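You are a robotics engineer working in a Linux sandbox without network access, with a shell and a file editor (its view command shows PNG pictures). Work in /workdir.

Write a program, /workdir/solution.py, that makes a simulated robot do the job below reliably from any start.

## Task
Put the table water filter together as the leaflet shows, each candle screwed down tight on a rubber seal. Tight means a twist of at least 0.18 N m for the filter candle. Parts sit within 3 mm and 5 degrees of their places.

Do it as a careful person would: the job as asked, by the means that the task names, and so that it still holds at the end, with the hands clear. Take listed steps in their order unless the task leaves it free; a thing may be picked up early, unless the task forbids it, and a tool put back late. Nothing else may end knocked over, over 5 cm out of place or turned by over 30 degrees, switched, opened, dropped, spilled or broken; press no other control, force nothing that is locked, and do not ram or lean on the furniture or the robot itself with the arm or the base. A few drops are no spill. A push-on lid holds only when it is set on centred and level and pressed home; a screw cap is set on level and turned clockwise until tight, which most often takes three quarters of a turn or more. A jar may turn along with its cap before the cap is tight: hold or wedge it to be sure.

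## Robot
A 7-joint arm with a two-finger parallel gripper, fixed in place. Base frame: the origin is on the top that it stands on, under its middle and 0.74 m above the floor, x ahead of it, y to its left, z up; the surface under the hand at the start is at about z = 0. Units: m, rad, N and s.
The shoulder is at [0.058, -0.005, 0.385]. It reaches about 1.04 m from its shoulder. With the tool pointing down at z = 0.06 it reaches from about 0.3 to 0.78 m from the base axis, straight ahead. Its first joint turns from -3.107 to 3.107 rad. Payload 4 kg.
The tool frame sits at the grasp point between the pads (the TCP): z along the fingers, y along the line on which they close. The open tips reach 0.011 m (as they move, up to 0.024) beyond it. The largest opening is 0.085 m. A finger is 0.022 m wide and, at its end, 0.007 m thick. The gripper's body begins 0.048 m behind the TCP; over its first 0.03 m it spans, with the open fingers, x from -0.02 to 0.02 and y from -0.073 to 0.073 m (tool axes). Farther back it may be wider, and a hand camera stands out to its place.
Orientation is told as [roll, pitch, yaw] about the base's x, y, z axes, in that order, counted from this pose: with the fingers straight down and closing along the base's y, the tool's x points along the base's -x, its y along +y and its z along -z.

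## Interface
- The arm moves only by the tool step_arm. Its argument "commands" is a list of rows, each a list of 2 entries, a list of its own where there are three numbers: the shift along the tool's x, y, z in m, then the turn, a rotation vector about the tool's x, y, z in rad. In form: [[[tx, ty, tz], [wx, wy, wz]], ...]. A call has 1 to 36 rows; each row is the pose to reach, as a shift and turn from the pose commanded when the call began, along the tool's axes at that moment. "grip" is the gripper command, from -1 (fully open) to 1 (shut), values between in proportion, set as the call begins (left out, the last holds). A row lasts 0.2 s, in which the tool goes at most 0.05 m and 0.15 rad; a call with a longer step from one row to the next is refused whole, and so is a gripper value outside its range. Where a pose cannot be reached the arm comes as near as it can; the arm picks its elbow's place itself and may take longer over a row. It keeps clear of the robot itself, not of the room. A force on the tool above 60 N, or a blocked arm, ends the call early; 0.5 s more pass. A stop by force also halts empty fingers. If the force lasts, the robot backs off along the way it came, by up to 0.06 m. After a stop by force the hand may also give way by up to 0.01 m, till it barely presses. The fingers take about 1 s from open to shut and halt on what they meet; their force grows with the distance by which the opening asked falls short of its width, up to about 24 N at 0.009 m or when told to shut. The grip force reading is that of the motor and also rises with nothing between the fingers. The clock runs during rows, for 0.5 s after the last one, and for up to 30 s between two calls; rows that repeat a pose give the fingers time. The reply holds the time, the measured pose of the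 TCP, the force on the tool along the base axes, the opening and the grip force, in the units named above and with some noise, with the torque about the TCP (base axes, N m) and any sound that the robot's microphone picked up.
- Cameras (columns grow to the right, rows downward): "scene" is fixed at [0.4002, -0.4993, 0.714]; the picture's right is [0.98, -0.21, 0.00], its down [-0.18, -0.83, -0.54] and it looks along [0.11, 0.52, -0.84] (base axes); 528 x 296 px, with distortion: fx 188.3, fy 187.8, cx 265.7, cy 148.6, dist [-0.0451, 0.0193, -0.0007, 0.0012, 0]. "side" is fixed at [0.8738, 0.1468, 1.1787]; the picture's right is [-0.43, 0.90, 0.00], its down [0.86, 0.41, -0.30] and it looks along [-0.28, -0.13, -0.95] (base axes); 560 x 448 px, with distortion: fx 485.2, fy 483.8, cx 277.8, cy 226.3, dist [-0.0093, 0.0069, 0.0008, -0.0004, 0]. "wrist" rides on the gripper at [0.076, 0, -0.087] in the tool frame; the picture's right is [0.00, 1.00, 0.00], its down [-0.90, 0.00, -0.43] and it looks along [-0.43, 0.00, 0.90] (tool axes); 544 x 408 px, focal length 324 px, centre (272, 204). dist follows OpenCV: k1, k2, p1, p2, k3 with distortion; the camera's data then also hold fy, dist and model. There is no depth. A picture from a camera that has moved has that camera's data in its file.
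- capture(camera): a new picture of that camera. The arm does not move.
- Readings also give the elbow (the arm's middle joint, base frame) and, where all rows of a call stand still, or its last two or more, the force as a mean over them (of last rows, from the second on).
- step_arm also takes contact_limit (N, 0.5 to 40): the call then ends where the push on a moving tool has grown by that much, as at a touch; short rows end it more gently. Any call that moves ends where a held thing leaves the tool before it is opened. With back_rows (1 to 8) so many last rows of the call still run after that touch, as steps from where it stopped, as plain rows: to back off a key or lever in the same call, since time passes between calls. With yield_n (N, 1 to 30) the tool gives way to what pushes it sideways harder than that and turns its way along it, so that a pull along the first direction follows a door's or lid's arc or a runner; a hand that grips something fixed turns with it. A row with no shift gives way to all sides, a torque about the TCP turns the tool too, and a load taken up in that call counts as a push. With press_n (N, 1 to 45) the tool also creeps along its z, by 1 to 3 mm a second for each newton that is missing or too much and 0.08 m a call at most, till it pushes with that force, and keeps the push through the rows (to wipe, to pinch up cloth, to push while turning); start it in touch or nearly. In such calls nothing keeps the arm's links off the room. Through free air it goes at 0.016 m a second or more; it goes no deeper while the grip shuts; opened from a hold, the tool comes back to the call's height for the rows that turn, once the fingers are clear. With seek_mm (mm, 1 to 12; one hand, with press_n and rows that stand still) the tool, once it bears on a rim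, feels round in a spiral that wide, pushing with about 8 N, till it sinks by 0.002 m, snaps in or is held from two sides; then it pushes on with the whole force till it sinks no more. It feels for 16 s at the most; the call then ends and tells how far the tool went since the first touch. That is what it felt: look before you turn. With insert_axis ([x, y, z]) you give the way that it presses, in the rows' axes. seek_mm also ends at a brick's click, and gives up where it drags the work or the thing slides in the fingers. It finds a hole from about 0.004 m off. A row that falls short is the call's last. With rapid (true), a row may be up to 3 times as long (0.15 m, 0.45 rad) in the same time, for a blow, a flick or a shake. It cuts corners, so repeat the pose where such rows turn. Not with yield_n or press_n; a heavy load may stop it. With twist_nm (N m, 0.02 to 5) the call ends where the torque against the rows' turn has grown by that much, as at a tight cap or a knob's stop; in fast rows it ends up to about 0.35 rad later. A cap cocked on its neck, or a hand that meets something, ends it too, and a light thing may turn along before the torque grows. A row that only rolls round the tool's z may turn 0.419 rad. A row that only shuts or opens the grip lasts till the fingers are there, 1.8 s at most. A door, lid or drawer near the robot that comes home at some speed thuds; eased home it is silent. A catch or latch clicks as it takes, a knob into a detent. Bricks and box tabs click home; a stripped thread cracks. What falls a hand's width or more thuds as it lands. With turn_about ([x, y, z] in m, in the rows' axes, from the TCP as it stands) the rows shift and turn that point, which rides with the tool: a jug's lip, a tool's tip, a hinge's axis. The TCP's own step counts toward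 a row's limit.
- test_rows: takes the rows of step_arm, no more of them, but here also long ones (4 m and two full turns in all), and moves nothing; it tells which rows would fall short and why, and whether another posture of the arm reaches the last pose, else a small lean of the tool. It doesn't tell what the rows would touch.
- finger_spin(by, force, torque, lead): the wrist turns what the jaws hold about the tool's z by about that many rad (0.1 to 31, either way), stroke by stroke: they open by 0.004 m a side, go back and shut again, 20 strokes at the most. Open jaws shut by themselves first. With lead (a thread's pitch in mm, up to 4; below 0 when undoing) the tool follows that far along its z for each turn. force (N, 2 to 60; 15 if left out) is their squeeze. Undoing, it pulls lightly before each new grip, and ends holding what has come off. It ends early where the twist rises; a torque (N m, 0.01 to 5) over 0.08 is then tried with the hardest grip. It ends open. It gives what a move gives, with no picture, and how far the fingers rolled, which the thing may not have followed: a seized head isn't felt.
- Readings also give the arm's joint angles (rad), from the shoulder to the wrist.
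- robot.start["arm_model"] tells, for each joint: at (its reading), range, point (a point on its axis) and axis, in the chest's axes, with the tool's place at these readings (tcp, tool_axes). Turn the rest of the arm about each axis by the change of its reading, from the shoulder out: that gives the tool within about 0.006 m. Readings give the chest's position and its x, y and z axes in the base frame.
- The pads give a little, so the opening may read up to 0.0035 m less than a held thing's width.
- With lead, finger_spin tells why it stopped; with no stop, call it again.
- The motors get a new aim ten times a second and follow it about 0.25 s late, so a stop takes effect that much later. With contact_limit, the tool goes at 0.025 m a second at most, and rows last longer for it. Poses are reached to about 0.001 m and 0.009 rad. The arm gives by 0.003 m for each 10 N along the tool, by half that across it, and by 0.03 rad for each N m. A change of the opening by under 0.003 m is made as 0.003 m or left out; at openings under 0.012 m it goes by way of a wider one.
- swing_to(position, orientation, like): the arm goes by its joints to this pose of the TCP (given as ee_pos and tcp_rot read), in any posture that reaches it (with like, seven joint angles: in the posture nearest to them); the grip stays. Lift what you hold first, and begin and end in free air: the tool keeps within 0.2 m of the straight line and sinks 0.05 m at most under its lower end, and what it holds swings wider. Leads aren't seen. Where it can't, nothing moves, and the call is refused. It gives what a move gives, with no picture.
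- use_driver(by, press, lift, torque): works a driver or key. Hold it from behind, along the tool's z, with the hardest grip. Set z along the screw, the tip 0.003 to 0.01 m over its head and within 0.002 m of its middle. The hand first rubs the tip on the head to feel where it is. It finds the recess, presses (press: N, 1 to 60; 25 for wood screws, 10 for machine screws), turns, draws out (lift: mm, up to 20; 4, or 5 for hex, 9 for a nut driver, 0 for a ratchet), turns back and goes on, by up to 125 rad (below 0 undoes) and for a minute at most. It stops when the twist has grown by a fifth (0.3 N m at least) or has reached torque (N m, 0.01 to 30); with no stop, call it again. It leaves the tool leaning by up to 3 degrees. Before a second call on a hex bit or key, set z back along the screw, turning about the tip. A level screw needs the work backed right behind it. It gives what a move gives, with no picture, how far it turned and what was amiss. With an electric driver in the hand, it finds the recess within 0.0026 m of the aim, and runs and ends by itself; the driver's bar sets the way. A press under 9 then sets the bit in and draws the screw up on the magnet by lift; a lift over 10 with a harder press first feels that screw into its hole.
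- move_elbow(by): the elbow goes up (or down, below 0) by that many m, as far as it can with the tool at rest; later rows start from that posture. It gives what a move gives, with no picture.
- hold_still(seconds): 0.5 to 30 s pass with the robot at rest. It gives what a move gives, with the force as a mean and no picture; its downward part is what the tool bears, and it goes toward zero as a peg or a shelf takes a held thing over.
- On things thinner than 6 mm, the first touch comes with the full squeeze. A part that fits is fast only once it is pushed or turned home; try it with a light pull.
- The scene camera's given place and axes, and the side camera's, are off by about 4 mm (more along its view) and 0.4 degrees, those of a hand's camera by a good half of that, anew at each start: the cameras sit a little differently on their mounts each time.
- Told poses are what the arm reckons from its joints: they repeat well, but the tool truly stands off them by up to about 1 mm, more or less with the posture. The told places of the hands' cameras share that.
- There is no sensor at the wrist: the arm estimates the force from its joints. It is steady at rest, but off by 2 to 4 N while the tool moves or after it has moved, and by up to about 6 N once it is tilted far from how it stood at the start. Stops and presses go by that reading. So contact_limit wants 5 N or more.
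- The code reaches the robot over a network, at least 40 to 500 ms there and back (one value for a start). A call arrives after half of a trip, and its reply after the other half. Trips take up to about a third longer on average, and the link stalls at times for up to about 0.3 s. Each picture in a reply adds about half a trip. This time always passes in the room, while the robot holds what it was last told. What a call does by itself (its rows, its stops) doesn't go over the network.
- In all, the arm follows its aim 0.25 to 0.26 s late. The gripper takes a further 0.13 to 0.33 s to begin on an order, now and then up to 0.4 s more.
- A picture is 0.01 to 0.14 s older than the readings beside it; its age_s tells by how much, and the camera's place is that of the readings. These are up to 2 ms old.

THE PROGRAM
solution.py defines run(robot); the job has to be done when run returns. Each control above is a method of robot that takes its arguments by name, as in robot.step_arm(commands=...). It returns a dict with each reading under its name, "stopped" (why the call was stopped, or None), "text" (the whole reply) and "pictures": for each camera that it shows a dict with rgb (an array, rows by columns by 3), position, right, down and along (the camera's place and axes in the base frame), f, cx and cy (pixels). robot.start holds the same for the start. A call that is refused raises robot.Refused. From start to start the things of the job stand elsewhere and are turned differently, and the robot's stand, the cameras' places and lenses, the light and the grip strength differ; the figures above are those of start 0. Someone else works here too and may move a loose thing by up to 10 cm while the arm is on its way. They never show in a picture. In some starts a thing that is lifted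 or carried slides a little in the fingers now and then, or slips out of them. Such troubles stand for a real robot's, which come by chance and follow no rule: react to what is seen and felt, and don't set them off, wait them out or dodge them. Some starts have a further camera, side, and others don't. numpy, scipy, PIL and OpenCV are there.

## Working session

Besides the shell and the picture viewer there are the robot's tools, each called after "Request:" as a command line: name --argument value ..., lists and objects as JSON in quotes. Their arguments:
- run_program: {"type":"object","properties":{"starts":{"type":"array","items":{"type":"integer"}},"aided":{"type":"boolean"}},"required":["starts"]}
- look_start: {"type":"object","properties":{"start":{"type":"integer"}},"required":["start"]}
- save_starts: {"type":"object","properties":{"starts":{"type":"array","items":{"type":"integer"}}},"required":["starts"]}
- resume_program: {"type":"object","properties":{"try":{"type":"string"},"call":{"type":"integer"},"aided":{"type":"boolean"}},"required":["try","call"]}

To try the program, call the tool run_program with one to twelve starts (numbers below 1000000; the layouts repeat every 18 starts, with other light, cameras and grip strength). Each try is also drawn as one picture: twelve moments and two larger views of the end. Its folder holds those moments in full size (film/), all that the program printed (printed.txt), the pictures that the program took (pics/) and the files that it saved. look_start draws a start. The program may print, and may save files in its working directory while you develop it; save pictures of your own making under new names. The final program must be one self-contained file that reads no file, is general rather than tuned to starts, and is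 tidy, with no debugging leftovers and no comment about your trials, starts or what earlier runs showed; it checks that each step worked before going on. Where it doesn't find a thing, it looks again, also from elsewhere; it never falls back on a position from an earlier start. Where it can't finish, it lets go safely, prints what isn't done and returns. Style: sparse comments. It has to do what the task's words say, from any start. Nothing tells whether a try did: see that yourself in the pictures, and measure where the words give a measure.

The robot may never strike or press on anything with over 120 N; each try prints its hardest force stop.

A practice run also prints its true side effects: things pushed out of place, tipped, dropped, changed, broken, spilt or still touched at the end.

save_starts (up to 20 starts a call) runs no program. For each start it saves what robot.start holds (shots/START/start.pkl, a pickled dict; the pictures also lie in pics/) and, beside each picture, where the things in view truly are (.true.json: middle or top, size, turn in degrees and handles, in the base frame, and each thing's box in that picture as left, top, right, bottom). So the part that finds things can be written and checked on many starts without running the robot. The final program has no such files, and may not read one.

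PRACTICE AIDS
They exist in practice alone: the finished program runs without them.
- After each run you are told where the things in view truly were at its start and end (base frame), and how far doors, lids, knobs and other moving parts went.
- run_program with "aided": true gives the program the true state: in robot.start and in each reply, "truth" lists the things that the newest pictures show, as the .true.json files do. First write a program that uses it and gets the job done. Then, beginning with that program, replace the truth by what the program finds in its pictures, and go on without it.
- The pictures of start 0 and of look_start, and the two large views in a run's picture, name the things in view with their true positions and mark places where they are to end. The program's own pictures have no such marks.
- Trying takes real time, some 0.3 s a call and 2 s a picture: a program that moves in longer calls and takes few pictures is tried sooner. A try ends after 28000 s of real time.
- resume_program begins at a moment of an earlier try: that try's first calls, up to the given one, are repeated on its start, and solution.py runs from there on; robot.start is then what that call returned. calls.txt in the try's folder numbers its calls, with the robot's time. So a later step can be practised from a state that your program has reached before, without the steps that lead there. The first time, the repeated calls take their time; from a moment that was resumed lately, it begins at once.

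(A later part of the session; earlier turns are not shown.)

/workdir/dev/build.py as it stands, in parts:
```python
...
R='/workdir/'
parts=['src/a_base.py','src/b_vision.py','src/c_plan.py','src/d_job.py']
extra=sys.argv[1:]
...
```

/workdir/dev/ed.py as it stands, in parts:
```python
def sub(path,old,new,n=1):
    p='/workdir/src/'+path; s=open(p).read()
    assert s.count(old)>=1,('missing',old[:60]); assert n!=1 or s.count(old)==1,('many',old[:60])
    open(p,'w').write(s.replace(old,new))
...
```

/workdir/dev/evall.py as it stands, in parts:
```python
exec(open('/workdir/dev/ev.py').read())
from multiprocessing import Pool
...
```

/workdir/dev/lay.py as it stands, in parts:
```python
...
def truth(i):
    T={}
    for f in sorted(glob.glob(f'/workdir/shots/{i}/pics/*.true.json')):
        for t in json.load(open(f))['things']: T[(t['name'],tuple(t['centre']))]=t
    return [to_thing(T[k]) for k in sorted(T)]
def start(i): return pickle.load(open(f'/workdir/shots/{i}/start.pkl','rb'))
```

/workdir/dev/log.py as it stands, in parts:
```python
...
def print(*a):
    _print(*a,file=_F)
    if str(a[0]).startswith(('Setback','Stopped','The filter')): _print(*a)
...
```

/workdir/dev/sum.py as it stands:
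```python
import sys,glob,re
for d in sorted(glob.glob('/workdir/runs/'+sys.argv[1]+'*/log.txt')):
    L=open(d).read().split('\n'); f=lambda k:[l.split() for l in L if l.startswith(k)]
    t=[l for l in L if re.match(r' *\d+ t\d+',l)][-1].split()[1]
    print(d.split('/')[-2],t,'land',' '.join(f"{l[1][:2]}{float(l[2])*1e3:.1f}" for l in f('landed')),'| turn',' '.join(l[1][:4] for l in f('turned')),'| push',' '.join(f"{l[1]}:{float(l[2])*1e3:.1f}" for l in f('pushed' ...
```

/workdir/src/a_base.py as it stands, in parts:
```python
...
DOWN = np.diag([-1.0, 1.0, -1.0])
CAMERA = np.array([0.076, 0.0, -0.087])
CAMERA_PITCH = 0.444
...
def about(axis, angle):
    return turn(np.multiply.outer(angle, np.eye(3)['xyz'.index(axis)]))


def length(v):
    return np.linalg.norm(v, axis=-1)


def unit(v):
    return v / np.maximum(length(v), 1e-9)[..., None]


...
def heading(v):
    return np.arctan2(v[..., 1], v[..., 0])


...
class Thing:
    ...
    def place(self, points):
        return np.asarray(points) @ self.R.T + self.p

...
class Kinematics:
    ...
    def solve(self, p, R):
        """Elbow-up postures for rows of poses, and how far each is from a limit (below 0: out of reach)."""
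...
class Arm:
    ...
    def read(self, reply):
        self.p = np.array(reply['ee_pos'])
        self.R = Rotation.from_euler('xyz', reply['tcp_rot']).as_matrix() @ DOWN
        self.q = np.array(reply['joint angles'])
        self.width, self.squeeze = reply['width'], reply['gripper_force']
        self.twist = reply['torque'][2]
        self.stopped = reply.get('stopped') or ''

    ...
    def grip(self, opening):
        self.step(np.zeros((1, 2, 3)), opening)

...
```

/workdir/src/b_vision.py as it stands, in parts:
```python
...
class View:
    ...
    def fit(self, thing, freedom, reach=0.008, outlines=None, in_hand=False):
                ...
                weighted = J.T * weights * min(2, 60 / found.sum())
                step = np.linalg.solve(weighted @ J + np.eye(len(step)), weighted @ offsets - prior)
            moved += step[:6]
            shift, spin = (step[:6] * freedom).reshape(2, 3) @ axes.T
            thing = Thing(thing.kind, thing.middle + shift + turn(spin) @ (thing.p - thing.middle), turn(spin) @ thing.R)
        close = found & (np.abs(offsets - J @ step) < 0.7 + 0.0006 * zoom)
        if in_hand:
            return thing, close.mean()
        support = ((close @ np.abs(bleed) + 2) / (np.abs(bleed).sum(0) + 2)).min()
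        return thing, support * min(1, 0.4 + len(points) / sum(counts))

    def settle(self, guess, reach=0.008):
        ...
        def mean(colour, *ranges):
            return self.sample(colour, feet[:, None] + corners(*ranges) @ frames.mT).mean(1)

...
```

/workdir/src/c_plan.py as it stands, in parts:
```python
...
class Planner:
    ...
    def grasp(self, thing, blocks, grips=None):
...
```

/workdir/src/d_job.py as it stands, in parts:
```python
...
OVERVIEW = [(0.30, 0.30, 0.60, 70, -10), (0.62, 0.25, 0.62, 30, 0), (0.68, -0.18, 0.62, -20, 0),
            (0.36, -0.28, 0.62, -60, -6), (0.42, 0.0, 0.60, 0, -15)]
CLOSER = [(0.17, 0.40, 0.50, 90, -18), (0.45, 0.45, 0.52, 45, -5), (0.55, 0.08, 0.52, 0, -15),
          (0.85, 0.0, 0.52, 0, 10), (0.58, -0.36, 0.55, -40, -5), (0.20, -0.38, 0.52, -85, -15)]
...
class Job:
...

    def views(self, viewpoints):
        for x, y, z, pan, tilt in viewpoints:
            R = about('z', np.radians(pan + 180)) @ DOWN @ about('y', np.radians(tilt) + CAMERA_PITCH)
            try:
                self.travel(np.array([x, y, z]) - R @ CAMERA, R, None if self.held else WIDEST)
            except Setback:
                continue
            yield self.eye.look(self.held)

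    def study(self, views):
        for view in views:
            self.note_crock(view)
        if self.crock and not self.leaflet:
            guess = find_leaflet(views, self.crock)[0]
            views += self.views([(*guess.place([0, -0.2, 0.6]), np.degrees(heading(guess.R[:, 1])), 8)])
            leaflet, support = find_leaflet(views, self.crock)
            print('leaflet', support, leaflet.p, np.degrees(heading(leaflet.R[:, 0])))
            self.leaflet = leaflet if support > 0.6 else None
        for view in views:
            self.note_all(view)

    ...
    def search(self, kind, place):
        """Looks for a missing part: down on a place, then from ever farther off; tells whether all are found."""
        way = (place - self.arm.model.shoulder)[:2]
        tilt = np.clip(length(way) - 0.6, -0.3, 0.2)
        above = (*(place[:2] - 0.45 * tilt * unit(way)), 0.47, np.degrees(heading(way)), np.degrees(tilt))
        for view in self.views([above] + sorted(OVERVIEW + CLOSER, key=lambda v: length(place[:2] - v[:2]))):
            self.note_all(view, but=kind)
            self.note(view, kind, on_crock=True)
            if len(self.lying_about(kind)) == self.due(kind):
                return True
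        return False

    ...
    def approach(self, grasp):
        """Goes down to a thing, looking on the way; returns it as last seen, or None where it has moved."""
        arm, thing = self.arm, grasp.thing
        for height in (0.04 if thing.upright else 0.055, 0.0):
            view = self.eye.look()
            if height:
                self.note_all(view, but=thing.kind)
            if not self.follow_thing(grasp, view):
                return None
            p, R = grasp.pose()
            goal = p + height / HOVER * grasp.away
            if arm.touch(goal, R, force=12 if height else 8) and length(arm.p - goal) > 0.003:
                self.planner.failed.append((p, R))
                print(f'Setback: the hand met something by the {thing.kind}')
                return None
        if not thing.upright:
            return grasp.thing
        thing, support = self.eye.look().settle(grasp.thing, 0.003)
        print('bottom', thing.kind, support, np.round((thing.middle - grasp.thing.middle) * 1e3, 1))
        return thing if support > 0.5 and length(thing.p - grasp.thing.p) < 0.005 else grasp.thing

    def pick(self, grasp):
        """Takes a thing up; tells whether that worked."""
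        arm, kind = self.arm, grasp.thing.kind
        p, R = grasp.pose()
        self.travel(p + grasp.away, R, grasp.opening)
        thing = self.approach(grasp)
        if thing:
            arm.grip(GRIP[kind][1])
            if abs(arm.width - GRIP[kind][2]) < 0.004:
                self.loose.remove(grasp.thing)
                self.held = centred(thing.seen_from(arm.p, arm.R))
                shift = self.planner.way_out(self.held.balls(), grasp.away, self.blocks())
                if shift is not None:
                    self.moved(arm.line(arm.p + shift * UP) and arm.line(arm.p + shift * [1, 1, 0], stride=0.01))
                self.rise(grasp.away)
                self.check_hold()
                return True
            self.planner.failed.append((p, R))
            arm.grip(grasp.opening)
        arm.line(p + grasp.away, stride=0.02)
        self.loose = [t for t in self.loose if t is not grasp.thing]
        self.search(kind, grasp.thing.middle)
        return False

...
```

```bash
cd /workdir && cat > /tmp/e6.py <<'E'
import sys; sys.path.insert(0,'/workdir/dev')
from ed import *
sub('b_vision.py',"""        support = ((close @ np.abs(bleed) + 2) / (np.abs(bleed).sum(0) + 2)).min()
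        return thing, support * min(1, 0.4 + len(points) / sum(counts))
""","""        weakest = ((close @ np.abs(bleed) + 2) / (np.abs(bleed).sum(0) + 2)).min()
        return thing, max(weakest, 0.8 * close.mean()) * min(1, 0.4 + len(points) / sum(counts))
""")
sub('d_job.py',"views += self.views([(*guess.place([0, -0.2, 0.6]), np.degrees(heading(guess.R[:, 1])), 8)])","views += self.views([self.viewpoint(guess.place([0, -0.13, 0]), 0.62)])")
sub('d_job.py',"""        way = (place - self.arm.model.shoulder)[:2]
        tilt = np.clip(length(way) - 0.6, -0.3, 0.2)
        above = (*(place[:2] - 0.45 * tilt * unit(way)), 0.47, np.degrees(heading(way)), np.degrees(tilt))
        for view in self.views([above] + sorted(OVERVIEW + CLOSER, key=lambda v: length(place[:2] - v[:2]))):
""","""        others = sorted(OVERVIEW + CLOSER, key=lambda v: length(place[:2] - v[:2]))
        for view in self.views([self.viewpoint(place, 0.47)] + others):
""")
sub('d_job.py',"    def views(self, viewpoints):","""    def viewpoint(self, place, height):
        way = (place - self.arm.model.shoulder)[:2]
        tilt = np.clip(length(way) - 0.6, -0.3, 0.2)
        return *(place[:2] - height * tilt * unit(way)), height, np.degrees(heading(way)), np.degrees(tilt)

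    def views(self, viewpoints):""")
sub('d_job.py',"""                self.planner.failed.append((p, R))
                print(f'Setback: the hand met""","""                print(f'Setback: the hand met""")
sub('d_job.py',"""            self.planner.failed.append((p, R))
            arm.grip(grasp.opening)
""","""            arm.grip(grasp.opening)
        self.planner.failed.append((p, R))
""")
E
python3 /tmp/e6.py; python3 dev/build.py log; cat dev/evall.py; cat > /tmp/u.py <<'E'
import sys; sys.path.insert(0,'/workdir/dev')
import lay,types
exec(open('/workdir/src/a_base.py').read()+open('/workdir/src/b_vision.py').read()+open('/workdir/src/c_plan.py').read()+open('/workdir/src/d_job.py').read())
for n in range(18):
    J=Job(types.SimpleNamespace(start=lay.start(n)))
    L=[t for t in lay.truth(n) if t.kind=='leaflet'][0]
    x,y,z,pan,tilt=J.viewpoint(L.place([0,-.13,0]),.62)
    R=about('z',np.radians(pan+180))@DOWN@about('y',np.radians(tilt)+CAMERA_PITCH)
    print(n,np.round([x,y,pan,tilt],2),J.arm.model.solve((np.array([x,y,z])-R@CAMERA)[None],R[None])[1].round(2))
E
python3 /tmp/u.py
```

```text
1444 lines
exec(open('/workdir/dev/ev.py').read())
from multiprocessing import Pool
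cv2.setNumThreads(1)
KINDS=sys.argv[1].split(',')
def one(r):
    S,tint,m,c,TT=prep(r); out=[]
    for i,s in enumerate(S):
        if s['held'] or s['fitted']: continue
        surv='calibrate' not in s['who'] and i<15
        v=view(s,tint,np.zeros(6) if i<15 else m); T=truths(s,TT); v.ignore(TT.get('leaflet'))
        for k in KINDS:
            if k=='crock':
                F=[t for t in [v.find_crock(None)] if t]
                for t in F: t.support=v.support
            else: F=v.find(k)
            used=set()
            for t in [t for t in T if t.kind==k]:
                P=t.place(np.vstack([o.points for o in OUTLINES[k][:2]]))[::7]; u=v.project(P)[0]
                B=STAND+[b for o in T if o is not t for b in o.blocks()]
                ray=P[:,None]+np.linspace(.02,1,40)[:,None]*(v.origin-P)[:,None]
                vis=((v.read(v.free,u)>.9)&(distance(ray,B).min(1)>0)).mean()
                f=min(F,key=lambda f:length(f.middle-t.middle),default=None)
                if f and length(f.middle-t.middle)<.012 and f.upright==t.upright:
                    used.add(id(f)); ang=np.degrees(np.arccos(min(1,f.R[:,2]@t.R[:,2])))
                    if k=='crock': ang=np.degrees(abs(wrap(heading(f.R[:,0])-heading(t.R[:,0]))))
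                    if k=='strainer': ang=np.degrees(abs(wrap(2*(heading(f.R[:,0])-heading(t.R[:,0])))))/2
                    out.append((r,i,k,'hit',vis,f.support,length((f.middle-t.middle)[:2])*1e3,ang,length(t.middle-v.origin),t.middle))
                elif vis>.3: out.append((r,i,k,'miss',vis,0,0,0,length(t.middle-v.origin),t.middle))
            out+=[(r,i,k,'false',0,f.support,0,0,length(f.middle-v.origin),f.middle) for f in F if id(f) not in used]
    return out
if __name__=='__main__':
    with Pool(2) as p: O=sum(p.map(one,TOURS),[])
    pickle.dump(O,open('/tmp/O.pkl','wb')); q=lambda a:np.round(np.percentile(a,[5,50,95,100]),2) if len(a) else None
    for k in KINDS:
        K=[o for o in O if o[2]==k]; H=[o for o in K if o[3]=='hit']
        print(k,'well seen:',sum(o[4]>.85 for o in K),'found>.6:',sum(o[4]>.85 and o[5]>.6 for o in H),'| partly:',sum(.5<o[4]<=.85 for o in K),sum(.5<o[4]<=.85 and o[5]>.6 for o in H))
        print('   err survey',q([o[6] for o in H if o[1]<15 and o[5]>.6]),'near',q([o[6] for o in H if o[1]>=15 and o[5]>.6 and o[8]<.3 and o[4]>.6]),'ang',q([o[7] for o in H if o[5]>.6]),'support',q([o[5] for o in H if o[4]>.85]))
        print('   false',[(o[0][-2:],o[1],round(float(o[5]),2)) for o in sorted(K,key=lambda o:-o[5]) if o[3]=='false'][:12])
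        print('   missed',[(o[0][-2:],o[1],round(float(o[5]),2)) for o in K if o[4]>.85 and o[5]<=.6][:24])Traceback (most recent call last):
  File "/tmp/u.py", line 6, in <module>
    L=[t for t in lay.truth(n) if t.kind=='leaflet'][0]
      ~~~~~~~~~~~~~~~~~~~~~~~~~~~~~~~~~~~~~~~~~~~~~~^^^
IndexError: list index out of range
```

```bash
cd /workdir && python3 - <<'E'
s=open('/tmp/u.py').read()
s=s[:s.index('for n in range(18)')]+'''
J=Job(types.SimpleNamespace(start=lay.start(0)))
for a,b,yaw in [(.36,.24,1),(.23,-.34,133),(.77,-.18,-139),(.36,-.47,135),(.29,-.37,138),(.42,-.44,139),(.45,-.54,139),(.38,-.43,128),(.43,-.49,137),(.3,-.56,132),(.48,-.41,136),(.4,-.54,130),(.71,-.14,177),(.62,-.08,179)]:
    L=Thing('leaflet',np.array([a,b,0]),about('z',np.radians(yaw)))
    x,y,z,pan,tilt=J.viewpoint(L.place([0,-.13,0]),.62)
    R=about('z',np.radians(pan+180))@DOWN@about('y',np.radians(tilt)+CAMERA_PITCH)
    print(a,b,np.round([x,y,pan,tilt],2),J.arm.model.solve((np.array([x,y,z])-R@CAMERA)[None],R[None])[1].round(2))
for r in (.15,.25,.35,.5,.6,.7,.8,.9):
    x,y,z,pan,tilt=J.viewpoint(np.array([r,0.05,0]),.47)
    R=about('z',np.radians(pan+180))@DOWN@about('y',np.radians(tilt)+CAMERA_PITCH)
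    print(r,J.arm.model.solve((np.array([x,y,z])-R@CAMERA)[None],R[None])[1].round(2))
'''
open('/tmp/u.py','w').write(s)
E
python3 /tmp/u.py; time python3 dev/evall.py candle,drum
```

```text
0.36 0.24 [  0.52   0.17  19.97 -15.94] [0.44]
0.23 -0.34 [  0.43  -0.35 -43.47 -13.43] [0.45]
0.77 -0.18 [ 0.67 -0.08 -7.48  1.73] [0.58]
0.36 -0.47 [  0.48  -0.4  -43.96  -3.16] [0.53]
0.29 -0.37 [  0.46  -0.35 -40.77 -10.38] [0.48]
0.42 -0.44 [  0.52  -0.36 -37.51  -2.2 ] [0.54]
0.45 -0.54 [  0.51  -0.42 -42.91   2.82] [0.59]
0.38 -0.43 [  0.51  -0.37 -39.64  -2.93] [0.54]
0.43 -0.49 [  0.52  -0.39 -40.73   0.31] [0.57]
0.3 -0.56 [  0.4   -0.48 -54.55  -1.1 ] [0.55]
0.48 -0.41 [  0.57  -0.32 -31.81   0.04] [0.56]
0.4 -0.54 [  0.48  -0.44 -46.07   1.94] [0.58]
0.71 -0.14 [ 0.68 -0.01 -0.9   3.27] [0.59]
0.62 -0.08 [ 0.64  0.05  5.07 -2.02] [0.54]
0.15 [-0.13]
0.25 [0.13]
0.35 [0.36]
0.5 [0.5]
0.6 [0.59]
0.7 [0.55]
0.8 [0.45]
0.9 [0.48]
candle well seen: 435 found>.6: 408 | partly: 119 60
   err survey [0.68 2.87 5.84 7.7 ] near [0.25 0.95 2.08 4.01] ang [0.02 0.3  1.1  3.62] support [0.84 1.   1.   1.  ]
   false [('30', 18, 1.0)]
   missed [('19', 12, 0.0), ('19', 16, 0.0), ('19', 16, 0.0), ('27', 19, 0.0), ('27', 20, 0.0), ('27', 20, 0.0), ('18', 7, 0.0), ('18', 21, 0.0), ('18', 22, 0.0), ('20', 21, 0.0), ('20', 21, 0.0), ('21', 11, 0.0), ('21', 18, 0.0), ('22', 6, 0.0), ('22', 17, 0.0), ('22', 20, 0.0), ('23', 22, 0.0), ('25', 21, 0.0), ('26', 7, 0.0), ('30', 18, 0.0), ('32', 11, 0.0), ('33', 21, 0.0), ('33', 22, 0.0), ('34', 3, 0.0)]
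drum well seen: 69 found>.6: 69 | partly: 71 66
   err survey [0.52 2.   4.49 6.77] near [0.41 0.72 0.78 0.79] ang [0. 0. 0. 0.] support [0.92 0.98 0.99 1.  ]
   false []
   missed []
real	1m5.755s
user	2m9.496s
sys	0m0.331s
```

```bash
cd /workdir && cat > dev/slips.py <<'E'
import sys,glob,re,numpy as np
P=lambda l:np.array([float(x) for x in re.search(r' p\[(.*?)\]',l).group(1).split()])
for d in [d for a in sys.argv[1].split(',') for d in sorted(glob.glob('/workdir/runs/'+a+'*/log.txt'))]:
    L=open(d).read().split('\n'); g=None
    for i,l in enumerate(L):
        if 'grip<pick' in l: g=l
        if 'left the tool' in l and g:
            k=next((x for x in L[i:i+40] if x.startswith('Setback')),'')
            print(d.split('/')[-2],l.split()[2],'from',P(g).round(2),'moved',(P(l)-P(g)).round(2),'thud' in l,k[13:22])
E
python3 dev/slips.py 017,018,019
```

```text
017_start18 step_arm<rise<pick from [0.28 0.14 0.12] moved [-0.    0.    0.13] False drum is n
017_start26 step_arm<rise<pick from [0.56 0.2  0.03] moved [-0.01 -0.04  0.1 ] False candle is
018_start24 step_arm<rise<pick from [ 0.91 -0.16  0.03] moved [-0.04  0.04  0.14] False candle is
018_start25 swing_to<swing<travel from [0.61 0.14 0.03] moved [-0.03 -0.04  0.16] True seal is n
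018_start25 step_arm<rise<pick from [ 0.66 -0.13  0.03] moved [-0.01 -0.05  0.13] False candle is
019_start25 step_arm<rise<pick from [ 0.64 -0.12  0.08] moved [-0.    0.    0.14] False candle is
019_start25 step_arm<rise<pick from [ 0.57 -0.17  0.04] moved [0.02 0.05 0.1 ] False candle is
019_start25 step_arm<rise<pick from [ 0.58 -0.18  0.04] moved [0.02 0.07 0.13] False candle is
019_start25 swing_to<swing<travel from [0.17 0.32 0.04] moved [ 0.21 -0.12  0.24] False lid is no
019_start31 swing_to<swing<travel from [0.47 0.39 0.03] moved [ 0.03 -0.16  0.16] True seal is n
019_start31 step_arm<rise<pick from [0.44 0.36 0.08] moved [-0.    0.    0.13] False candle is
019_start31 step_arm<rise<pick from [0.13 0.45 0.04] moved [-0.   -0.    0.11] False lid is no
```

Request:
run_program --starts '[32,33,34,36,37,38,40,41]' --aided false

```text
start 32: the program ran to its end; ended at 767 s after 348 calls; force stops 0; side effects: none; picture: runs/020_start32/film.png
truly, at the start (base frame, m): rubber seal middle [0.441, 0.073, 0.004], turned -154.0 degrees; rubber seal middle [0.753, -0.093, 0.004], turned 68.0 degrees; rubber seal middle [0.419, -0.058, 0.004], turned -152.0 degrees; filter drum middle [0.26, -0.127, 0.061], turned 21.0 degrees; silt strainer middle [0.623, -0.43, 0.011], turned 146.0 degrees; filter lid middle [0.294, 0.232, 0.017], turned -94.0 degrees; filter candle middle [0.687, -0.263, 0.045], turned 134.0 degrees; filter candle middle [0.849, -0.22, 0.023], turned -21.0 degrees; filter candle middle [0.86, -0.395, 0.023], turned -110.0 degrees; filter crock middle [0.553, -0.183, 0.06], turned 135.0 degrees
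truly, at the end (base frame, m): rubber seal middle [0.526, -0.154, 0.104], turned 179.0 degrees; rubber seal middle [0.506, -0.231, 0.104], turned 74.0 degrees; rubber seal middle [0.583, -0.211, 0.104], turned -173.0 degrees; filter drum middle [0.538, -0.198, 0.161], turned 96.0 degrees; silt strainer middle [0.538, -0.199, 0.215], turned 135.0 degrees; filter lid middle [0.537, -0.2, 0.235], turned -139.0 degrees; filter candle middle [0.505, -0.23, 0.152], turned 119.0 degrees; filter candle middle [0.582, -0.21, 0.152], turned -19.0 degrees; filter candle middle [0.526, -0.154, 0.152], turned -22.0 degrees; filter crock middle [0.553, -0.183, 0.06], turned 135.0 degrees
The filter is put together.

start 33: the program ran to its end; ended at 991 s after 422 calls; force stops 0; side effects: none; picture: runs/020_start33/film.png
truly, at the start (base frame, m): rubber seal middle [0.42, 0.099, 0.004], turned 94.0 degrees; rubber seal middle [0.336, 0.218, 0.004], turned -159.0 degrees; rubber seal middle [0.458, 0.161, 0.004], turned 151.0 degrees; filter drum middle [0.267, 0.036, 0.061], turned 127.0 degrees; silt strainer middle [0.564, -0.308, 0.011], turned 162.0 degrees; filter lid middle [0.227, 0.345, 0.017], turned 156.0 degrees; filter candle middle [0.863, -0.206, 0.023], turned 49.0 degrees; filter candle middle [0.743, -0.22, 0.023], turned 116.0 degrees; filter candle middle [0.702, 0.008, 0.023], turned -139.0 degrees; filter crock middle [0.482, -0.041, 0.06], turned 135.0 degrees
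truly, at the end (base frame, m): rubber seal middle [0.456, -0.012, 0.104], turned 49.0 degrees; rubber seal middle [0.512, -0.07, 0.104], turned 176.0 degrees; rubber seal middle [0.434, -0.089, 0.104], turned 142.0 degrees; filter drum middle [0.467, -0.057, 0.161], turned 155.0 degrees; silt strainer middle [0.467, -0.057, 0.215], turned 134.0 degrees; filter lid middle [0.467, -0.058, 0.235], turned 91.0 degrees; filter candle middle [0.511, -0.07, 0.152], turned 3.0 degrees; filter candle middle [0.455, -0.012, 0.152], turned 142.0 degrees; filter candle middle [0.434, -0.089, 0.152], turned 125.0 degrees; filter crock middle [0.482, -0.042, 0.06], turned 134.0 degrees
The filter is put together.

start 34: the program ran to its end; ended at 925 s after 508 calls; force stops 0; side effects: none; picture: runs/020_start34/film.png
truly, at the start (base frame, m): rubber seal middle [0.644, 0.383, 0.004], turned -159.0 degrees; rubber seal middle [0.233, 0.358, 0.004], turned 68.0 degrees; rubber seal middle [0.516, 0.364, 0.004], turned 131.0 degrees; filter drum middle [0.245, 0.096, 0.061], turned 178.0 degrees; silt strainer middle [0.857, 0.18, 0.011], turned 136.0 degrees; filter lid middle [0.076, 0.384, 0.017], turned 25.0 degrees; filter candle middle [0.3, 0.254, 0.023], turned -170.0 degrees; filter candle middle [0.633, 0.206, 0.023], turned 81.0 degrees; filter candle middle [0.615, 0.47, 0.023], turned -132.0 degrees; filter crock middle [0.47, 0.211, 0.06], turned 180.0 degrees; filter leaflet middle [0.705, -0.145, 0.133], turned 178.0 degrees
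truly, at the end (base frame, m): rubber seal middle [0.433, 0.217, 0.104], turned 151.0 degrees; rubber seal middle [0.513, 0.215, 0.104], turned 33.0 degrees; rubber seal middle [0.47, 0.147, 0.104], turned 91.0 degrees; filter drum middle [0.471, 0.192, 0.161], turned -138.0 degrees; silt strainer middle [0.471, 0.193, 0.215], turned 179.0 degrees; filter lid middle [0.471, 0.193, 0.235], turned -30.0 degrees; filter candle middle [0.47, 0.146, 0.152], turned 169.0 degrees; filter candle middle [0.512, 0.214, 0.152], turned 30.0 degrees; filter candle middle [0.432, 0.217, 0.152], turned 171.0 degrees; filter crock middle [0.472, 0.214, 0.06], turned 178.0 degrees
Setback: the seal is not in the hand
Setback: the seal is not in the hand
Setback: the strainer is not in the hand
The filter is put together.

start 36: the program ran to its end; ended at 842 s after 392 calls; force stops 0; side effects: none; picture: runs/020_start36/film.png
truly, at the start (base frame, m): rubber seal middle [0.715, -0.12, 0.004], turned -175.0 degrees; rubber seal middle [0.465, 0.146, 0.004], turned -98.0 degrees; rubber seal middle [0.422, 0.269, 0.004], turned -129.0 degrees; filter drum middle [0.259, 0.059, 0.061], turned -47.0 degrees; silt strainer middle [0.539, -0.342, 0.011], turned 48.0 degrees; filter lid middle [0.181, 0.394, 0.017], turned -31.0 degrees; filter candle middle [0.413, -0.22, 0.023], turned -37.0 degrees; filter candle middle [0.6, 0.114, 0.023], turned 17.0 degrees; filter candle middle [0.78, -0.281, 0.023], turned -15.0 degrees; filter crock middle [0.482, -0.041, 0.06], turned 135.0 degrees
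truly, at the end (base frame, m): rubber seal middle [0.511, -0.07, 0.104], turned 177.0 degrees; rubber seal middle [0.458, -0.011, 0.104], turned -125.0 degrees; rubber seal middle [0.434, -0.087, 0.104], turned -154.0 degrees; filter drum middle [0.466, -0.056, 0.161], turned -19.0 degrees; silt strainer middle [0.467, -0.056, 0.215], turned 132.0 degrees; filter lid middle [0.466, -0.056, 0.235], turned -107.0 degrees; filter candle middle [0.511, -0.07, 0.152], turned -174.0 degrees; filter candle middle [0.433, -0.087, 0.152], turned 19.0 degrees; filter candle middle [0.457, -0.011, 0.152], turned 12.0 degrees; filter crock middle [0.483, -0.042, 0.06], turned 132.0 degrees
Setback: the strainer is not in the hand
The filter is put together.

start 37: the program ran to its end; ended at 1083 s after 474 calls; force stops 0; side effects: none; picture: runs/020_start37/film.png
truly, at the start (base frame, m): rubber seal middle [0.898, -0.021, 0.004], turned -24.0 degrees; rubber seal middle [0.58, -0.267, 0.004], turned -107.0 degrees; rubber seal middle [0.655, -0.28, 0.004], turned 120.0 degrees; filter drum middle [0.737, -0.044, 0.061], turned -85.0 degrees; silt strainer middle [0.317, -0.036, 0.011], turned 1.0 degrees; filter lid middle [0.947, -0.265, 0.017], turned 14.0 degrees; filter candle middle [0.308, -0.189, 0.023], turned 170.0 degrees; filter candle middle [0.464, 0.066, 0.023], turned 163.0 degrees; filter candle middle [0.169, -0.22, 0.023], turned -60.0 degrees
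truly, at the end (base frame, m): rubber seal middle [0.491, -0.112, 0.104], turned -41.0 degrees; rubber seal middle [0.571, -0.116, 0.104], turned -96.0 degrees; rubber seal middle [0.534, -0.046, 0.104], turned 113.0 degrees; filter drum middle [0.532, -0.092, 0.161], turned -73.0 degrees; silt strainer middle [0.532, -0.093, 0.215], turned -3.0 degrees; filter lid middle [0.531, -0.092, 0.235], turned 59.0 degrees; filter candle middle [0.57, -0.116, 0.152], turned 148.0 degrees; filter candle middle [0.491, -0.112, 0.152], turned 5.0 degrees; filter candle middle [0.534, -0.045, 0.152], turned 20.0 degrees; filter crock middle [0.53, -0.113, 0.06], turned -3.0 degrees
The filter is put together.

start 38: the program ran to its end; ended at 938 s after 382 calls; force stops 0; side effects: none; picture: runs/020_start38/film.png
truly, at the start (base frame, m): rubber seal middle [0.506, 0.168, 0.004], turned 90.0 degrees; rubber seal middle [0.439, 0.339, 0.004], turned 119.0 degrees; rubber seal middle [0.378, 0.222, 0.004], turned -177.0 degrees; filter drum middle [0.221, 0.161, 0.061], turned 54.0 degrees; silt strainer middle [0.519, -0.247, 0.011], turned -111.0 degrees; filter lid middle [0.078, 0.373, 0.017], turned 144.0 degrees; filter candle middle [0.716, -0.031, 0.023], turned -58.0 degrees; filter candle middle [0.614, -0.089, 0.023], turned -1.0 degrees; filter candle middle [0.763, -0.192, 0.023], turned -19.0 degrees; filter crock middle [0.411, 0.03, 0.06], turned 135.0 degrees
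truly, at the end (base frame, m): rubber seal middle [0.386, 0.059, 0.104], turned 89.0 degrees; rubber seal middle [0.362, -0.017, 0.104], turned 103.0 degrees; rubber seal middle [0.44, 0.001, 0.104], turned 144.0 degrees; filter drum middle [0.396, 0.014, 0.161], turned 67.0 degrees; silt strainer middle [0.395, 0.014, 0.215], turned -48.0 degrees; filter lid middle [0.395, 0.015, 0.235], turned 54.0 degrees; filter candle middle [0.385, 0.059, 0.152], turned 54.0 degrees; filter candle middle [0.362, -0.017, 0.152], turned 16.0 degrees; filter candle middle [0.439, 0.0, 0.152], turned 5.0 degrees; filter crock middle [0.411, 0.029, 0.06], turned 133.0 degrees
The filter is put together.

start 40: the program ran to its end; ended at 902 s after 391 calls; force stops 0; side effects: none; picture: runs/020_start40/film.png
truly, at the start (base frame, m): rubber seal middle [0.348, -0.136, 0.004], turned -57.0 degrees; rubber seal middle [0.58, 0.239, 0.004], turned 35.0 degrees; rubber seal middle [0.348, 0.153, 0.004], turned 99.0 degrees; filter drum middle [0.303, 0.006, 0.061], turned 50.0 degrees; silt strainer middle [0.782, -0.337, 0.011], turned -30.0 degrees; filter lid middle [0.279, 0.335, 0.017], turned -113.0 degrees; filter candle middle [0.471, 0.1, 0.023], turned 40.0 degrees; filter candle middle [0.808, -0.098, 0.023], turned -136.0 degrees; filter candle middle [0.661, 0.103, 0.023], turned -170.0 degrees; filter crock middle [0.553, -0.041, 0.06], turned 135.0 degrees
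truly, at the end (base frame, m): rubber seal middle [0.527, -0.012, 0.104], turned -33.0 degrees; rubber seal middle [0.506, -0.089, 0.104], turned 25.0 degrees; rubber seal middle [0.583, -0.068, 0.104], turned 47.0 degrees; filter drum middle [0.538, -0.056, 0.161], turned 95.0 degrees; silt strainer middle [0.538, -0.055, 0.215], turned -46.0 degrees; filter lid middle [0.539, -0.056, 0.235], turned -170.0 degrees; filter candle middle [0.582, -0.068, 0.152], turned -39.0 degrees; filter candle middle [0.526, -0.012, 0.152], turned 136.0 degrees; filter candle middle [0.505, -0.089, 0.152], turned 155.0 degrees; filter crock middle [0.553, -0.041, 0.06], turned 135.0 degrees
Setback: the seal is not in the hand
The filter is put together.

start 41: the program ran to its end; ended at 961 s after 384 calls; force stops 0; side effects: none; picture: runs/020_start41/film.png
truly, at the start (base frame, m): rubber seal middle [0.377, 0.129, 0.004], turned 161.0 degrees; rubber seal middle [0.465, 0.151, 0.004], turned -166.0 degrees; rubber seal middle [0.567, 0.242, 0.004], turned -144.0 degrees; filter drum middle [0.311, -0.037, 0.061], turned 149.0 degrees; silt strainer middle [0.667, -0.426, 0.011], turned 127.0 degrees; filter lid middle [0.237, 0.236, 0.017], turned 154.0 degrees; filter candle middle [0.711, -0.241, 0.023], turned -41.0 degrees; filter candle middle [0.811, -0.32, 0.023], turned 110.0 degrees; filter candle middle [0.77, -0.138, 0.023], turned -114.0 degrees; filter leaflet middle [0.454, -0.535, 0.133], turned 139.0 degrees; filter crock middle [0.553, -0.112, 0.06], turned 135.0 degrees
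truly, at the end (base frame, m): rubber seal middle [0.582, -0.141, 0.104], turned 134.0 degrees; rubber seal middle [0.528, -0.083, 0.104], turned 153.0 degrees; rubber seal middle [0.504, -0.159, 0.104], turned -158.0 degrees; filter drum middle [0.537, -0.127, 0.161], turned -169.0 degrees; silt strainer middle [0.537, -0.128, 0.215], turned 132.0 degrees; filter lid middle [0.537, -0.127, 0.235], turned 83.0 degrees; filter candle middle [0.504, -0.159, 0.152], turned 143.0 degrees; filter candle middle [0.581, -0.141, 0.152], turned 147.0 degrees; filter candle middle [0.527, -0.083, 0.152], turned -14.0 degrees; filter crock middle [0.553, -0.113, 0.06], turned 133.0 degrees
The filter is put together.
```

```bash
cd /workdir && ls && wc -l src/*.py && python3 dev/sum.py 020 | head -150
```

```text
dev
pics
runs
shots
solution.py
src
start0
  299 src/a_base.py
  394 src/b_vision.py
  182 src/c_plan.py
  528 src/d_job.py
 1403 total
020_start32 t767/917 land se113.0 se112.8 se113.3 ca114.8 ca114.8 ca115.1 dr100.7 st204.4 li218.2 | turn 18.9 19.0 19.0 | push 25:-0.6 25:-0.3 25:-0.5 | conf min 0.76 9 | picks 9 searches 0 swingsplit 2
020_start33 t990/1140 land se113.8 se112.2 se113.3 ca114.6 ca115.2 ca114.3 dr100.3 st204.2 li217.9 | turn 19.0 19.0 18.9 | push 25:-0.5 25:-0.6 25:-0.5 | conf min 0.74 9 | picks 9 searches 0 swingsplit 0
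020_start34 t925/1121 land se113.3 se113.6 se113.4 ca114.8 ca114.9 ca115.1 dr101.1 st204.0 li218.1 | turn 19.0 19.0 18.9 | push 40:-0.7 25:-0.3 25:-0.6 | conf min 0.71 9 | picks 12 searches 3 swingsplit 3
020_start36 t842/981 land se113.1 se114.0 se112.3 ca114.6 ca115.1 ca115.0 dr101.4 st204.1 li218.4 | turn 19.0 18.9 18.9 | push 25:-0.3 25:-0.6 25:-0.5 | conf min 0.66 9 | picks 10 searches 2 swingsplit 2
020_start37 t1082/1224 land se112.6 se113.9 se112.9 ca115.9 ca114.2 ca114.4 dr101.2 st204.5 li217.9 | turn 19.0 18.9 18.9 | push 40:-0.2 25:-0.4 25:-0.4 | conf min 0.73 9 | picks 12 searches 0 swingsplit 0
020_start38 t937/1079 land se112.0 se111.4 se111.9 ca115.2 ca114.3 ca114.7 dr100.6 st204.3 li217.3 | turn 19.0 19.0 18.9 | push 25:-0.3 25:-0.4 25:-0.3 | conf min 0.79 9 | picks 9 searches 1 swingsplit 3
020_start40 t902/1019 land se112.7 se112.4 se113.1 ca114.7 ca115.0 ca114.1 dr101.1 st203.8 li217.9 | turn 18.9 18.9 18.9 | push 25:-0.6 25:-0.5 25:-0.6 | conf min 0.77 9 | picks 10 searches 1 swingsplit 0
020_start41 t961/1077 land se113.9 se112.8 se113.6 ca115.1 ca114.3 ca114.6 dr101.2 st203.9 li217.0 | turn 19.0 19.0 18.9 | push 40:-0.7 40:-0.7 40:-0.5 | conf min 0.75 9 | picks 9 searches 0 swingsplit 0
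```

```bash
cd /workdir && cat src/a_base.py && cat dev/build.py
```

```text
"""Puts the table water filter together: seals, candles, drum, strainer, lid."""
from dataclasses import dataclass, field

import cv2
import numpy as np
from scipy.ndimage import map_coordinates
from scipy.optimize import least_squares
from scipy.spatial import Delaunay
from scipy.spatial.transform import Rotation

UP = np.array([0.0, 0.0, 1.0])
DOWN = np.diag([-1.0, 1.0, -1.0])
CAMERA = np.array([0.076, 0.0, -0.087])
CAMERA_PITCH = 0.444
WRIST = 0.309
WIDEST = 0.085
HOVER = 0.14

# A thing's frame lies in the middle of its foot, z along its axis; the crock's x points to its tap.
RADIUS = {'seal': 0.016, 'candle': 0.023, 'crock': 0.089, 'drum': 0.085, 'strainer': 0.087, 'lid': 0.087}
HEIGHT = {'seal': 0.008, 'candle': 0.089, 'crock': 0.120, 'drum': 0.122, 'strainer': 0.021, 'lid': 0.034}
COUNT = {'crock': 1, 'drum': 1, 'strainer': 1, 'lid': 1, 'candle': 3, 'seal': 3}
SEAT = {'seal': 0.100, 'candle': 0.108, 'drum': 0.100, 'strainer': 0.204, 'lid': 0.218}
DECK = 0.100
DRUM_WALL = 0.0815
STUDS = np.array([[0.0463 * np.cos(a), 0.0463 * np.sin(a), 0.120] for a in np.radians([180, 60, -60])])
PITCH = 0.0018


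class Setback(Exception):
    """A step went wrong and may be tried again."""


class BadGrip(Setback):
    """The held thing has to be put down and taken anew."""


class Stuck(Exception):
    """The job cannot be finished."""


# ---------------------------------------------------------------- geometry

def turn(vector):
    return Rotation.from_rotvec(vector).as_matrix()


def rotvec(R):
    return Rotation.from_matrix(R).as_rotvec()


def about(axis, angle):
    return turn(np.multiply.outer(angle, np.eye(3)['xyz'.index(axis)]))


def length(v):
    return np.linalg.norm(v, axis=-1)


def unit(v):
    return v / np.maximum(length(v), 1e-9)[..., None]


def wrap(angle):
    return (angle + np.pi) % (2 * np.pi) - np.pi


def heading(v):
    return np.arctan2(v[..., 1], v[..., 0])


def circle(radius, z, n=48):
    a = np.arange(n) * 2 * np.pi / n
    return np.c_[radius * np.cos(a), radius * np.sin(a), np.full(n, z)]


def corners(xs, ys, zs):
    return np.array([[x, y, z] for x in xs for y in ys for z in zs])


def combinations(*lists):
    return [a.ravel() for a in np.meshgrid(*lists, indexing='ij')]


def plumb(R):
    """The tool's frame pointing straight down, with the fingers closing the same way."""
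    return about('z', heading(R[:, 1]) - np.pi / 2) @ DOWN


def lying(yaw):
    """Frame of a lying candle whose dome points along yaw; its x is down."""
    return about('z', yaw) @ about('y', np.pi / 2)


@dataclass(eq=False)
class Thing:
    kind: str
    p: np.ndarray
    R: np.ndarray = field(default_factory=lambda: np.eye(3))

    @property
    def middle(self):
        return self.p + self.R[:, 2] * HEIGHT.get(self.kind, 0) / 2

    @property
    def upright(self):
        return self.R[2, 2] > 0.9

    @property
    def floor(self):
        return round(self.p[2] - (0 if self.upright else RADIUS[self.kind]), 4)

    def place(self, points):
        return np.asarray(points) @ self.R.T + self.p

    def carried_by(self, p, R):
        return Thing(self.kind, p + R @ self.p, R @ self.R)

    def seen_from(self, p, R):
        return Thing(self.kind, R.T @ (self.p - p), R.T @ self.R)

    def blocks(self):
        foot, yaw = self.p[2], heading(self.R[:, 0])
        if self.kind == 'leaflet':
            wedge = [(0.0, 0.097, 0.07), (0.02, 0.077, 0.135), (0.04, 0.057, 0.2), (0.05, 0.032, 0.268)]
            wall = block(self.place([0, 0.42, 0]), 0, 2.0, (0.9, 0.2), yaw)
            return [block(self.place([0, y, 0]), 0.005, top, (0.212, half), yaw) for y, half, top in wedge] + [wall]
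        if self.kind == 'crock':
            tap = block(self.place([0.11, 0, 0]), 0.006, 0.06, (0.018, 0.008), yaw)
            return [block(self.p, RADIUS['crock'], 0.107), tap] + [block(s, 0.007, s[2]) for s in self.place(STUDS)]
        if self.kind == 'lid':
            return [block(self.p, RADIUS['lid'], foot + 0.015), block(self.p, 0.013, foot + HEIGHT['lid'])]
        if self.kind == 'candle' and not self.upright:
            return [block(self.middle, 0.006, foot + RADIUS['candle'], (0.039, 0.017), heading(self.R[:, 2]))]
        return [block(self.p, RADIUS[self.kind], foot + HEIGHT[self.kind])]

    def balls(self):
        if self.kind == 'seal':
            points, radius = [[0, 0, 0.004]], 0.016
        elif self.kind == 'candle':
            points, radius = [[0, 0, z] for z in (0.018, 0.045, 0.068)], 0.026
        else:
            levels = np.arange(0.011, HEIGHT[self.kind], 0.05)
            points, radius = np.vstack([circle(r, z, 16) for z in levels for r in (0.04, 0.075)]), 0.012
        return np.c_[self.place(points), np.full(len(points), radius)]


def block(centre, rounding, top, half=(0, 0), yaw=0, bottom=-1):
    """An obstacle: an upright prism on a rounded rectangle."""
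    return [centre[0], centre[1], rounding, top, *half, yaw, bottom]


STAND = [block((0, 0), 0.14, 0.09), block((0.02, 0.049), 0.002, 0.108, (0.105, 0.17), bottom=0.075),
         block((0.06, 0), 0.055, 0.44), block((-0.05, 0.176), 0.032, 1.2, bottom=0.075)]


def distance(points, blocks):
    x, y, rounding, top, half_x, half_y, yaw, bottom = np.asarray(blocks, float).T
    dx, dy, z = points[..., :1] - x, points[..., 1:2] - y, points[..., 2:]
    c, s = np.cos(yaw), np.sin(yaw)

    def outside(a, b):
        return np.hypot(np.maximum(a, 0), np.maximum(b, 0)) + np.minimum(np.maximum(a, b), 0)

    side = outside(np.abs(c * dx + s * dy) - half_x, np.abs(c * dy - s * dx) - half_y) - rounding
    return outside(side, np.maximum(z - top, bottom - z)).min(-1)


def tip_reach(opening):
    return np.sqrt(0.0567 ** 2 - (opening / 2 - 0.0055) ** 2) - 0.032


def hand_balls(opening):
    half, tip = opening / 2, tip_reach(opening)
    balls = [[0, 0, -0.09, 0.042], [0, 0, -0.125, 0.045], [0.08, 0, -0.1, 0.022], [-0.04, 0, -0.1, 0.024]]
    balls += [[0, 0, z, 0.048] for z in (-0.17, -0.21, -0.26, -0.31)]
    for s in (-1, 1):
        balls += [[0.007 * k, s * (half + 0.0035), tip - z, 0.005] for k in (-1, 1) for z in (0.004, 0.016)]
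        balls += [[0, s * (half + 0.004), tip - 0.03, 0.013], [0, s * (half + 0.011), tip - 0.047, 0.017],
                  [0, s * (0.036 + half / 2), -0.055, 0.02], [0, s * 0.035, -0.08, 0.022],
                  [0.075, s * 0.03, -0.137, 0.031]]
    return np.array(balls)


class Kinematics:
    def __init__(self, start):
        model = start['arm_model']
        axes, origin = np.array(start['chest axes']), np.array(start['chest position'])
        self.zero, self.range = np.array(model['at']), np.array(model['range'])
        self.point = np.array(model['point']) @ axes + origin
        self.axis = unit(np.array(model['axis']) @ axes)
        self.tcp = np.array(model['tcp']) @ axes + origin
        self.tool = turn(rotvec((np.array(model['tool_axes']) @ axes).T))
        self.shoulder = np.r_[self.point[0, :2], self.point[1, 2]]

    def forward(self, q):
        """Tool poses and the joints' points and axes for rows of joint angles."""
        R, t = np.tile(np.eye(3), (len(q), 1, 1)), np.zeros((len(q), 3))
        points, axes = np.empty((2, len(q), 7, 3))
        for j in range(7):
            points[:, j], axes[:, j] = R @ self.point[j] + t, R @ self.axis[j]
            R = R @ turn(np.outer(q[:, j] - self.zero[j], self.axis[j]))
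            t = points[:, j] - R @ self.point[j]
        return R @ self.tcp + t, R @ self.tool, points, axes

    def solve(self, p, R):
        """Elbow-up postures for rows of poses, and how far each is from a limit (below 0: out of reach)."""
        q = np.tile([0, 0.7, 0, 1.4, 0, 1.0, 0], (len(p), 1))
        q[:, 0] = heading(p - WRIST * R[:, :, 2] - self.shoulder)
        rest = self.forward(q)[1].transpose(0, 2, 1) @ R
        q[:, 6] = np.arctan2(rest[:, 0, 1] - rest[:, 1, 0], rest[:, 0, 0] + rest[:, 1, 1])
        free = np.array([1, 1, 0, 1, 1, 1, 1])[:, None]
        for _ in range(14):
            p_now, R_now, points, axes = self.forward(q)
            error = np.c_[p - p_now, 0.3 * rotvec(R @ R_now.transpose(0, 2, 1))]
            J = np.concatenate([np.cross(axes, p_now[:, None] - points), 0.3 * axes], 2) * free
            dq = (J @ np.linalg.solve(J.transpose(0, 2, 1) @ J + 1e-5 * np.eye(6), error[..., None]))[..., 0]
            q += dq / np.maximum(1, 2 * np.abs(dq).max(1))[:, None]
            q[:, 3] = np.maximum(q[:, 3], 0.05)
        q = wrap(q)
        slack = np.minimum(q - self.range[:, 0], self.range[:, 1] - q)
        slack = np.c_[slack, q[:, 1] + 0.35, q[:, 3] - 0.2, 1.9 - np.abs(q[:, 4]), q[:, 5]].min(1)
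        return q, np.where(length(error) < 1e-3, slack - 0.08, -1.0)

    def clearance(self, q, balls, blocks):
        p, R, points, _ = self.forward(q)
        shoulder, elbow, wrist = points[:, 1], points[:, 3], points[:, 5]
        links = [elbow + (wrist - elbow) * k for k in (0, 0.25, 0.5, 0.75)]
        links += [shoulder + (elbow - shoulder) * k for k in (0.5, 0.75)]
        arm = (distance(np.stack(links, 1), blocks) - 0.058).min(1)
        centres = p[:, None] + balls[:, :3] @ R.transpose(0, 2, 1)
        hand = (distance(centres, blocks) - balls[:, 3]).min(1)
        bulky = balls[:, 3] > 0.0165
        table = (centres[:, bulky, 2] - balls[bulky, 3]).min(1) + 0.01
        return np.minimum(np.minimum(arm, hand), table)


class Arm:
    def __init__(self, robot):
        self.robot = robot
        self.model = Kinematics(robot.start)
        self.read(robot.start)
        self.opening = self.width

    def read(self, reply):
        self.p = np.array(reply['ee_pos'])
        self.R = Rotation.from_euler('xyz', reply['tcp_rot']).as_matrix() @ DOWN
        self.q = np.array(reply['joint angles'])
        self.width, self.squeeze = reply['width'], reply['gripper_force']
        self.twist = reply['torque'][2]
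        self.stopped = reply.get('stopped') or ''

    def step(self, rows, opening=None, **options):
        if opening is not None:
            self.opening = opening
            options['grip'] = float(np.clip(1 - 2 * opening / WIDEST, -1, 1))
        self.read(self.robot.step_arm(commands=np.asarray(rows, float).tolist(), **options))
        return not self.stopped

    def follow(self, p, R, rest=0, **options):
        rows = np.stack([(p - self.p) @ self.R, rotvec(self.R.T @ R)], 1)
        return self.step(np.concatenate([rows] + [rows[-1:]] * rest), **options)

    def line(self, p, R=None, stride=0.04, **options):
        swing = np.zeros(3) if R is None else rotvec(self.R.T @ R)
        n = min(int(max(length(p - self.p) / stride, length(swing) / 0.12)) + 1, 32)
        share = np.arange(1, n + 1)[:, None] / n
        return self.follow(self.p + share * (p - self.p), self.R @ turn(share * swing), **options)

    def touch(self, p, R=None, force=8):
        """Goes slowly towards p; tells whether it met something."""
        return not self.line(p, R, stride=0.004, contact_limit=force)

    def grip(self, opening):
        self.step(np.zeros((1, 2, 3)), opening)

    def swing(self, q, pose=None, splits=2):
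        """Goes by the joints, which keeps the elbow where it was planned to be."""
        p, R = pose or [a[0] for a in self.model.forward(q[None])[:2]]
        angles = Rotation.from_matrix(R @ DOWN).as_euler('xyz')
        try:
            self.read(self.robot.swing_to(position=p.tolist(), orientation=angles.tolist(), like=q.tolist()))
        except self.robot.Refused:
            if not splits:
                return self.line(p, R, stride=0.02)
            return self.swing((self.q + q) / 2, None, splits - 1) and self.swing(q, pose, splits - 1)
        return not self.stopped

    def roll(self, angle, stride, sink=0.0, axis=UP, **options):
        """Rolls the tool about its z or an axis near it, clockwise seen from behind; returns how far it came."""
        n = int(np.ceil(abs(angle) / stride))
        before = self.q[6], self.R
        self.step(np.arange(1, n + 1)[:, None, None] / n * np.outer([sink, angle], axis), **options)
        rough = before[0] - self.q[6]
        return rough + wrap(heading((before[1].T @ self.R)[:, 0]) - rough)

    def twist_after(self, angle):
        self.step([[[0, 0, 0], [0, 0, angle]]] * 2)
        return self.twist
import sys,os
R='/workdir/'
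parts=['src/a_base.py','src/b_vision.py','src/c_plan.py','src/d_job.py']
extra=sys.argv[1:]
if 'aid' in extra: parts.remove('src/b_vision.py')
s=''.join(open(R+p).read() for p in parts)+''.join(open(R+'dev/%s.py'%e).read() for e in extra)
compile(s,'solution.py','exec'); open(R+'solution.py','w').write(s); print(len(s.split('\n')),'lines')
```

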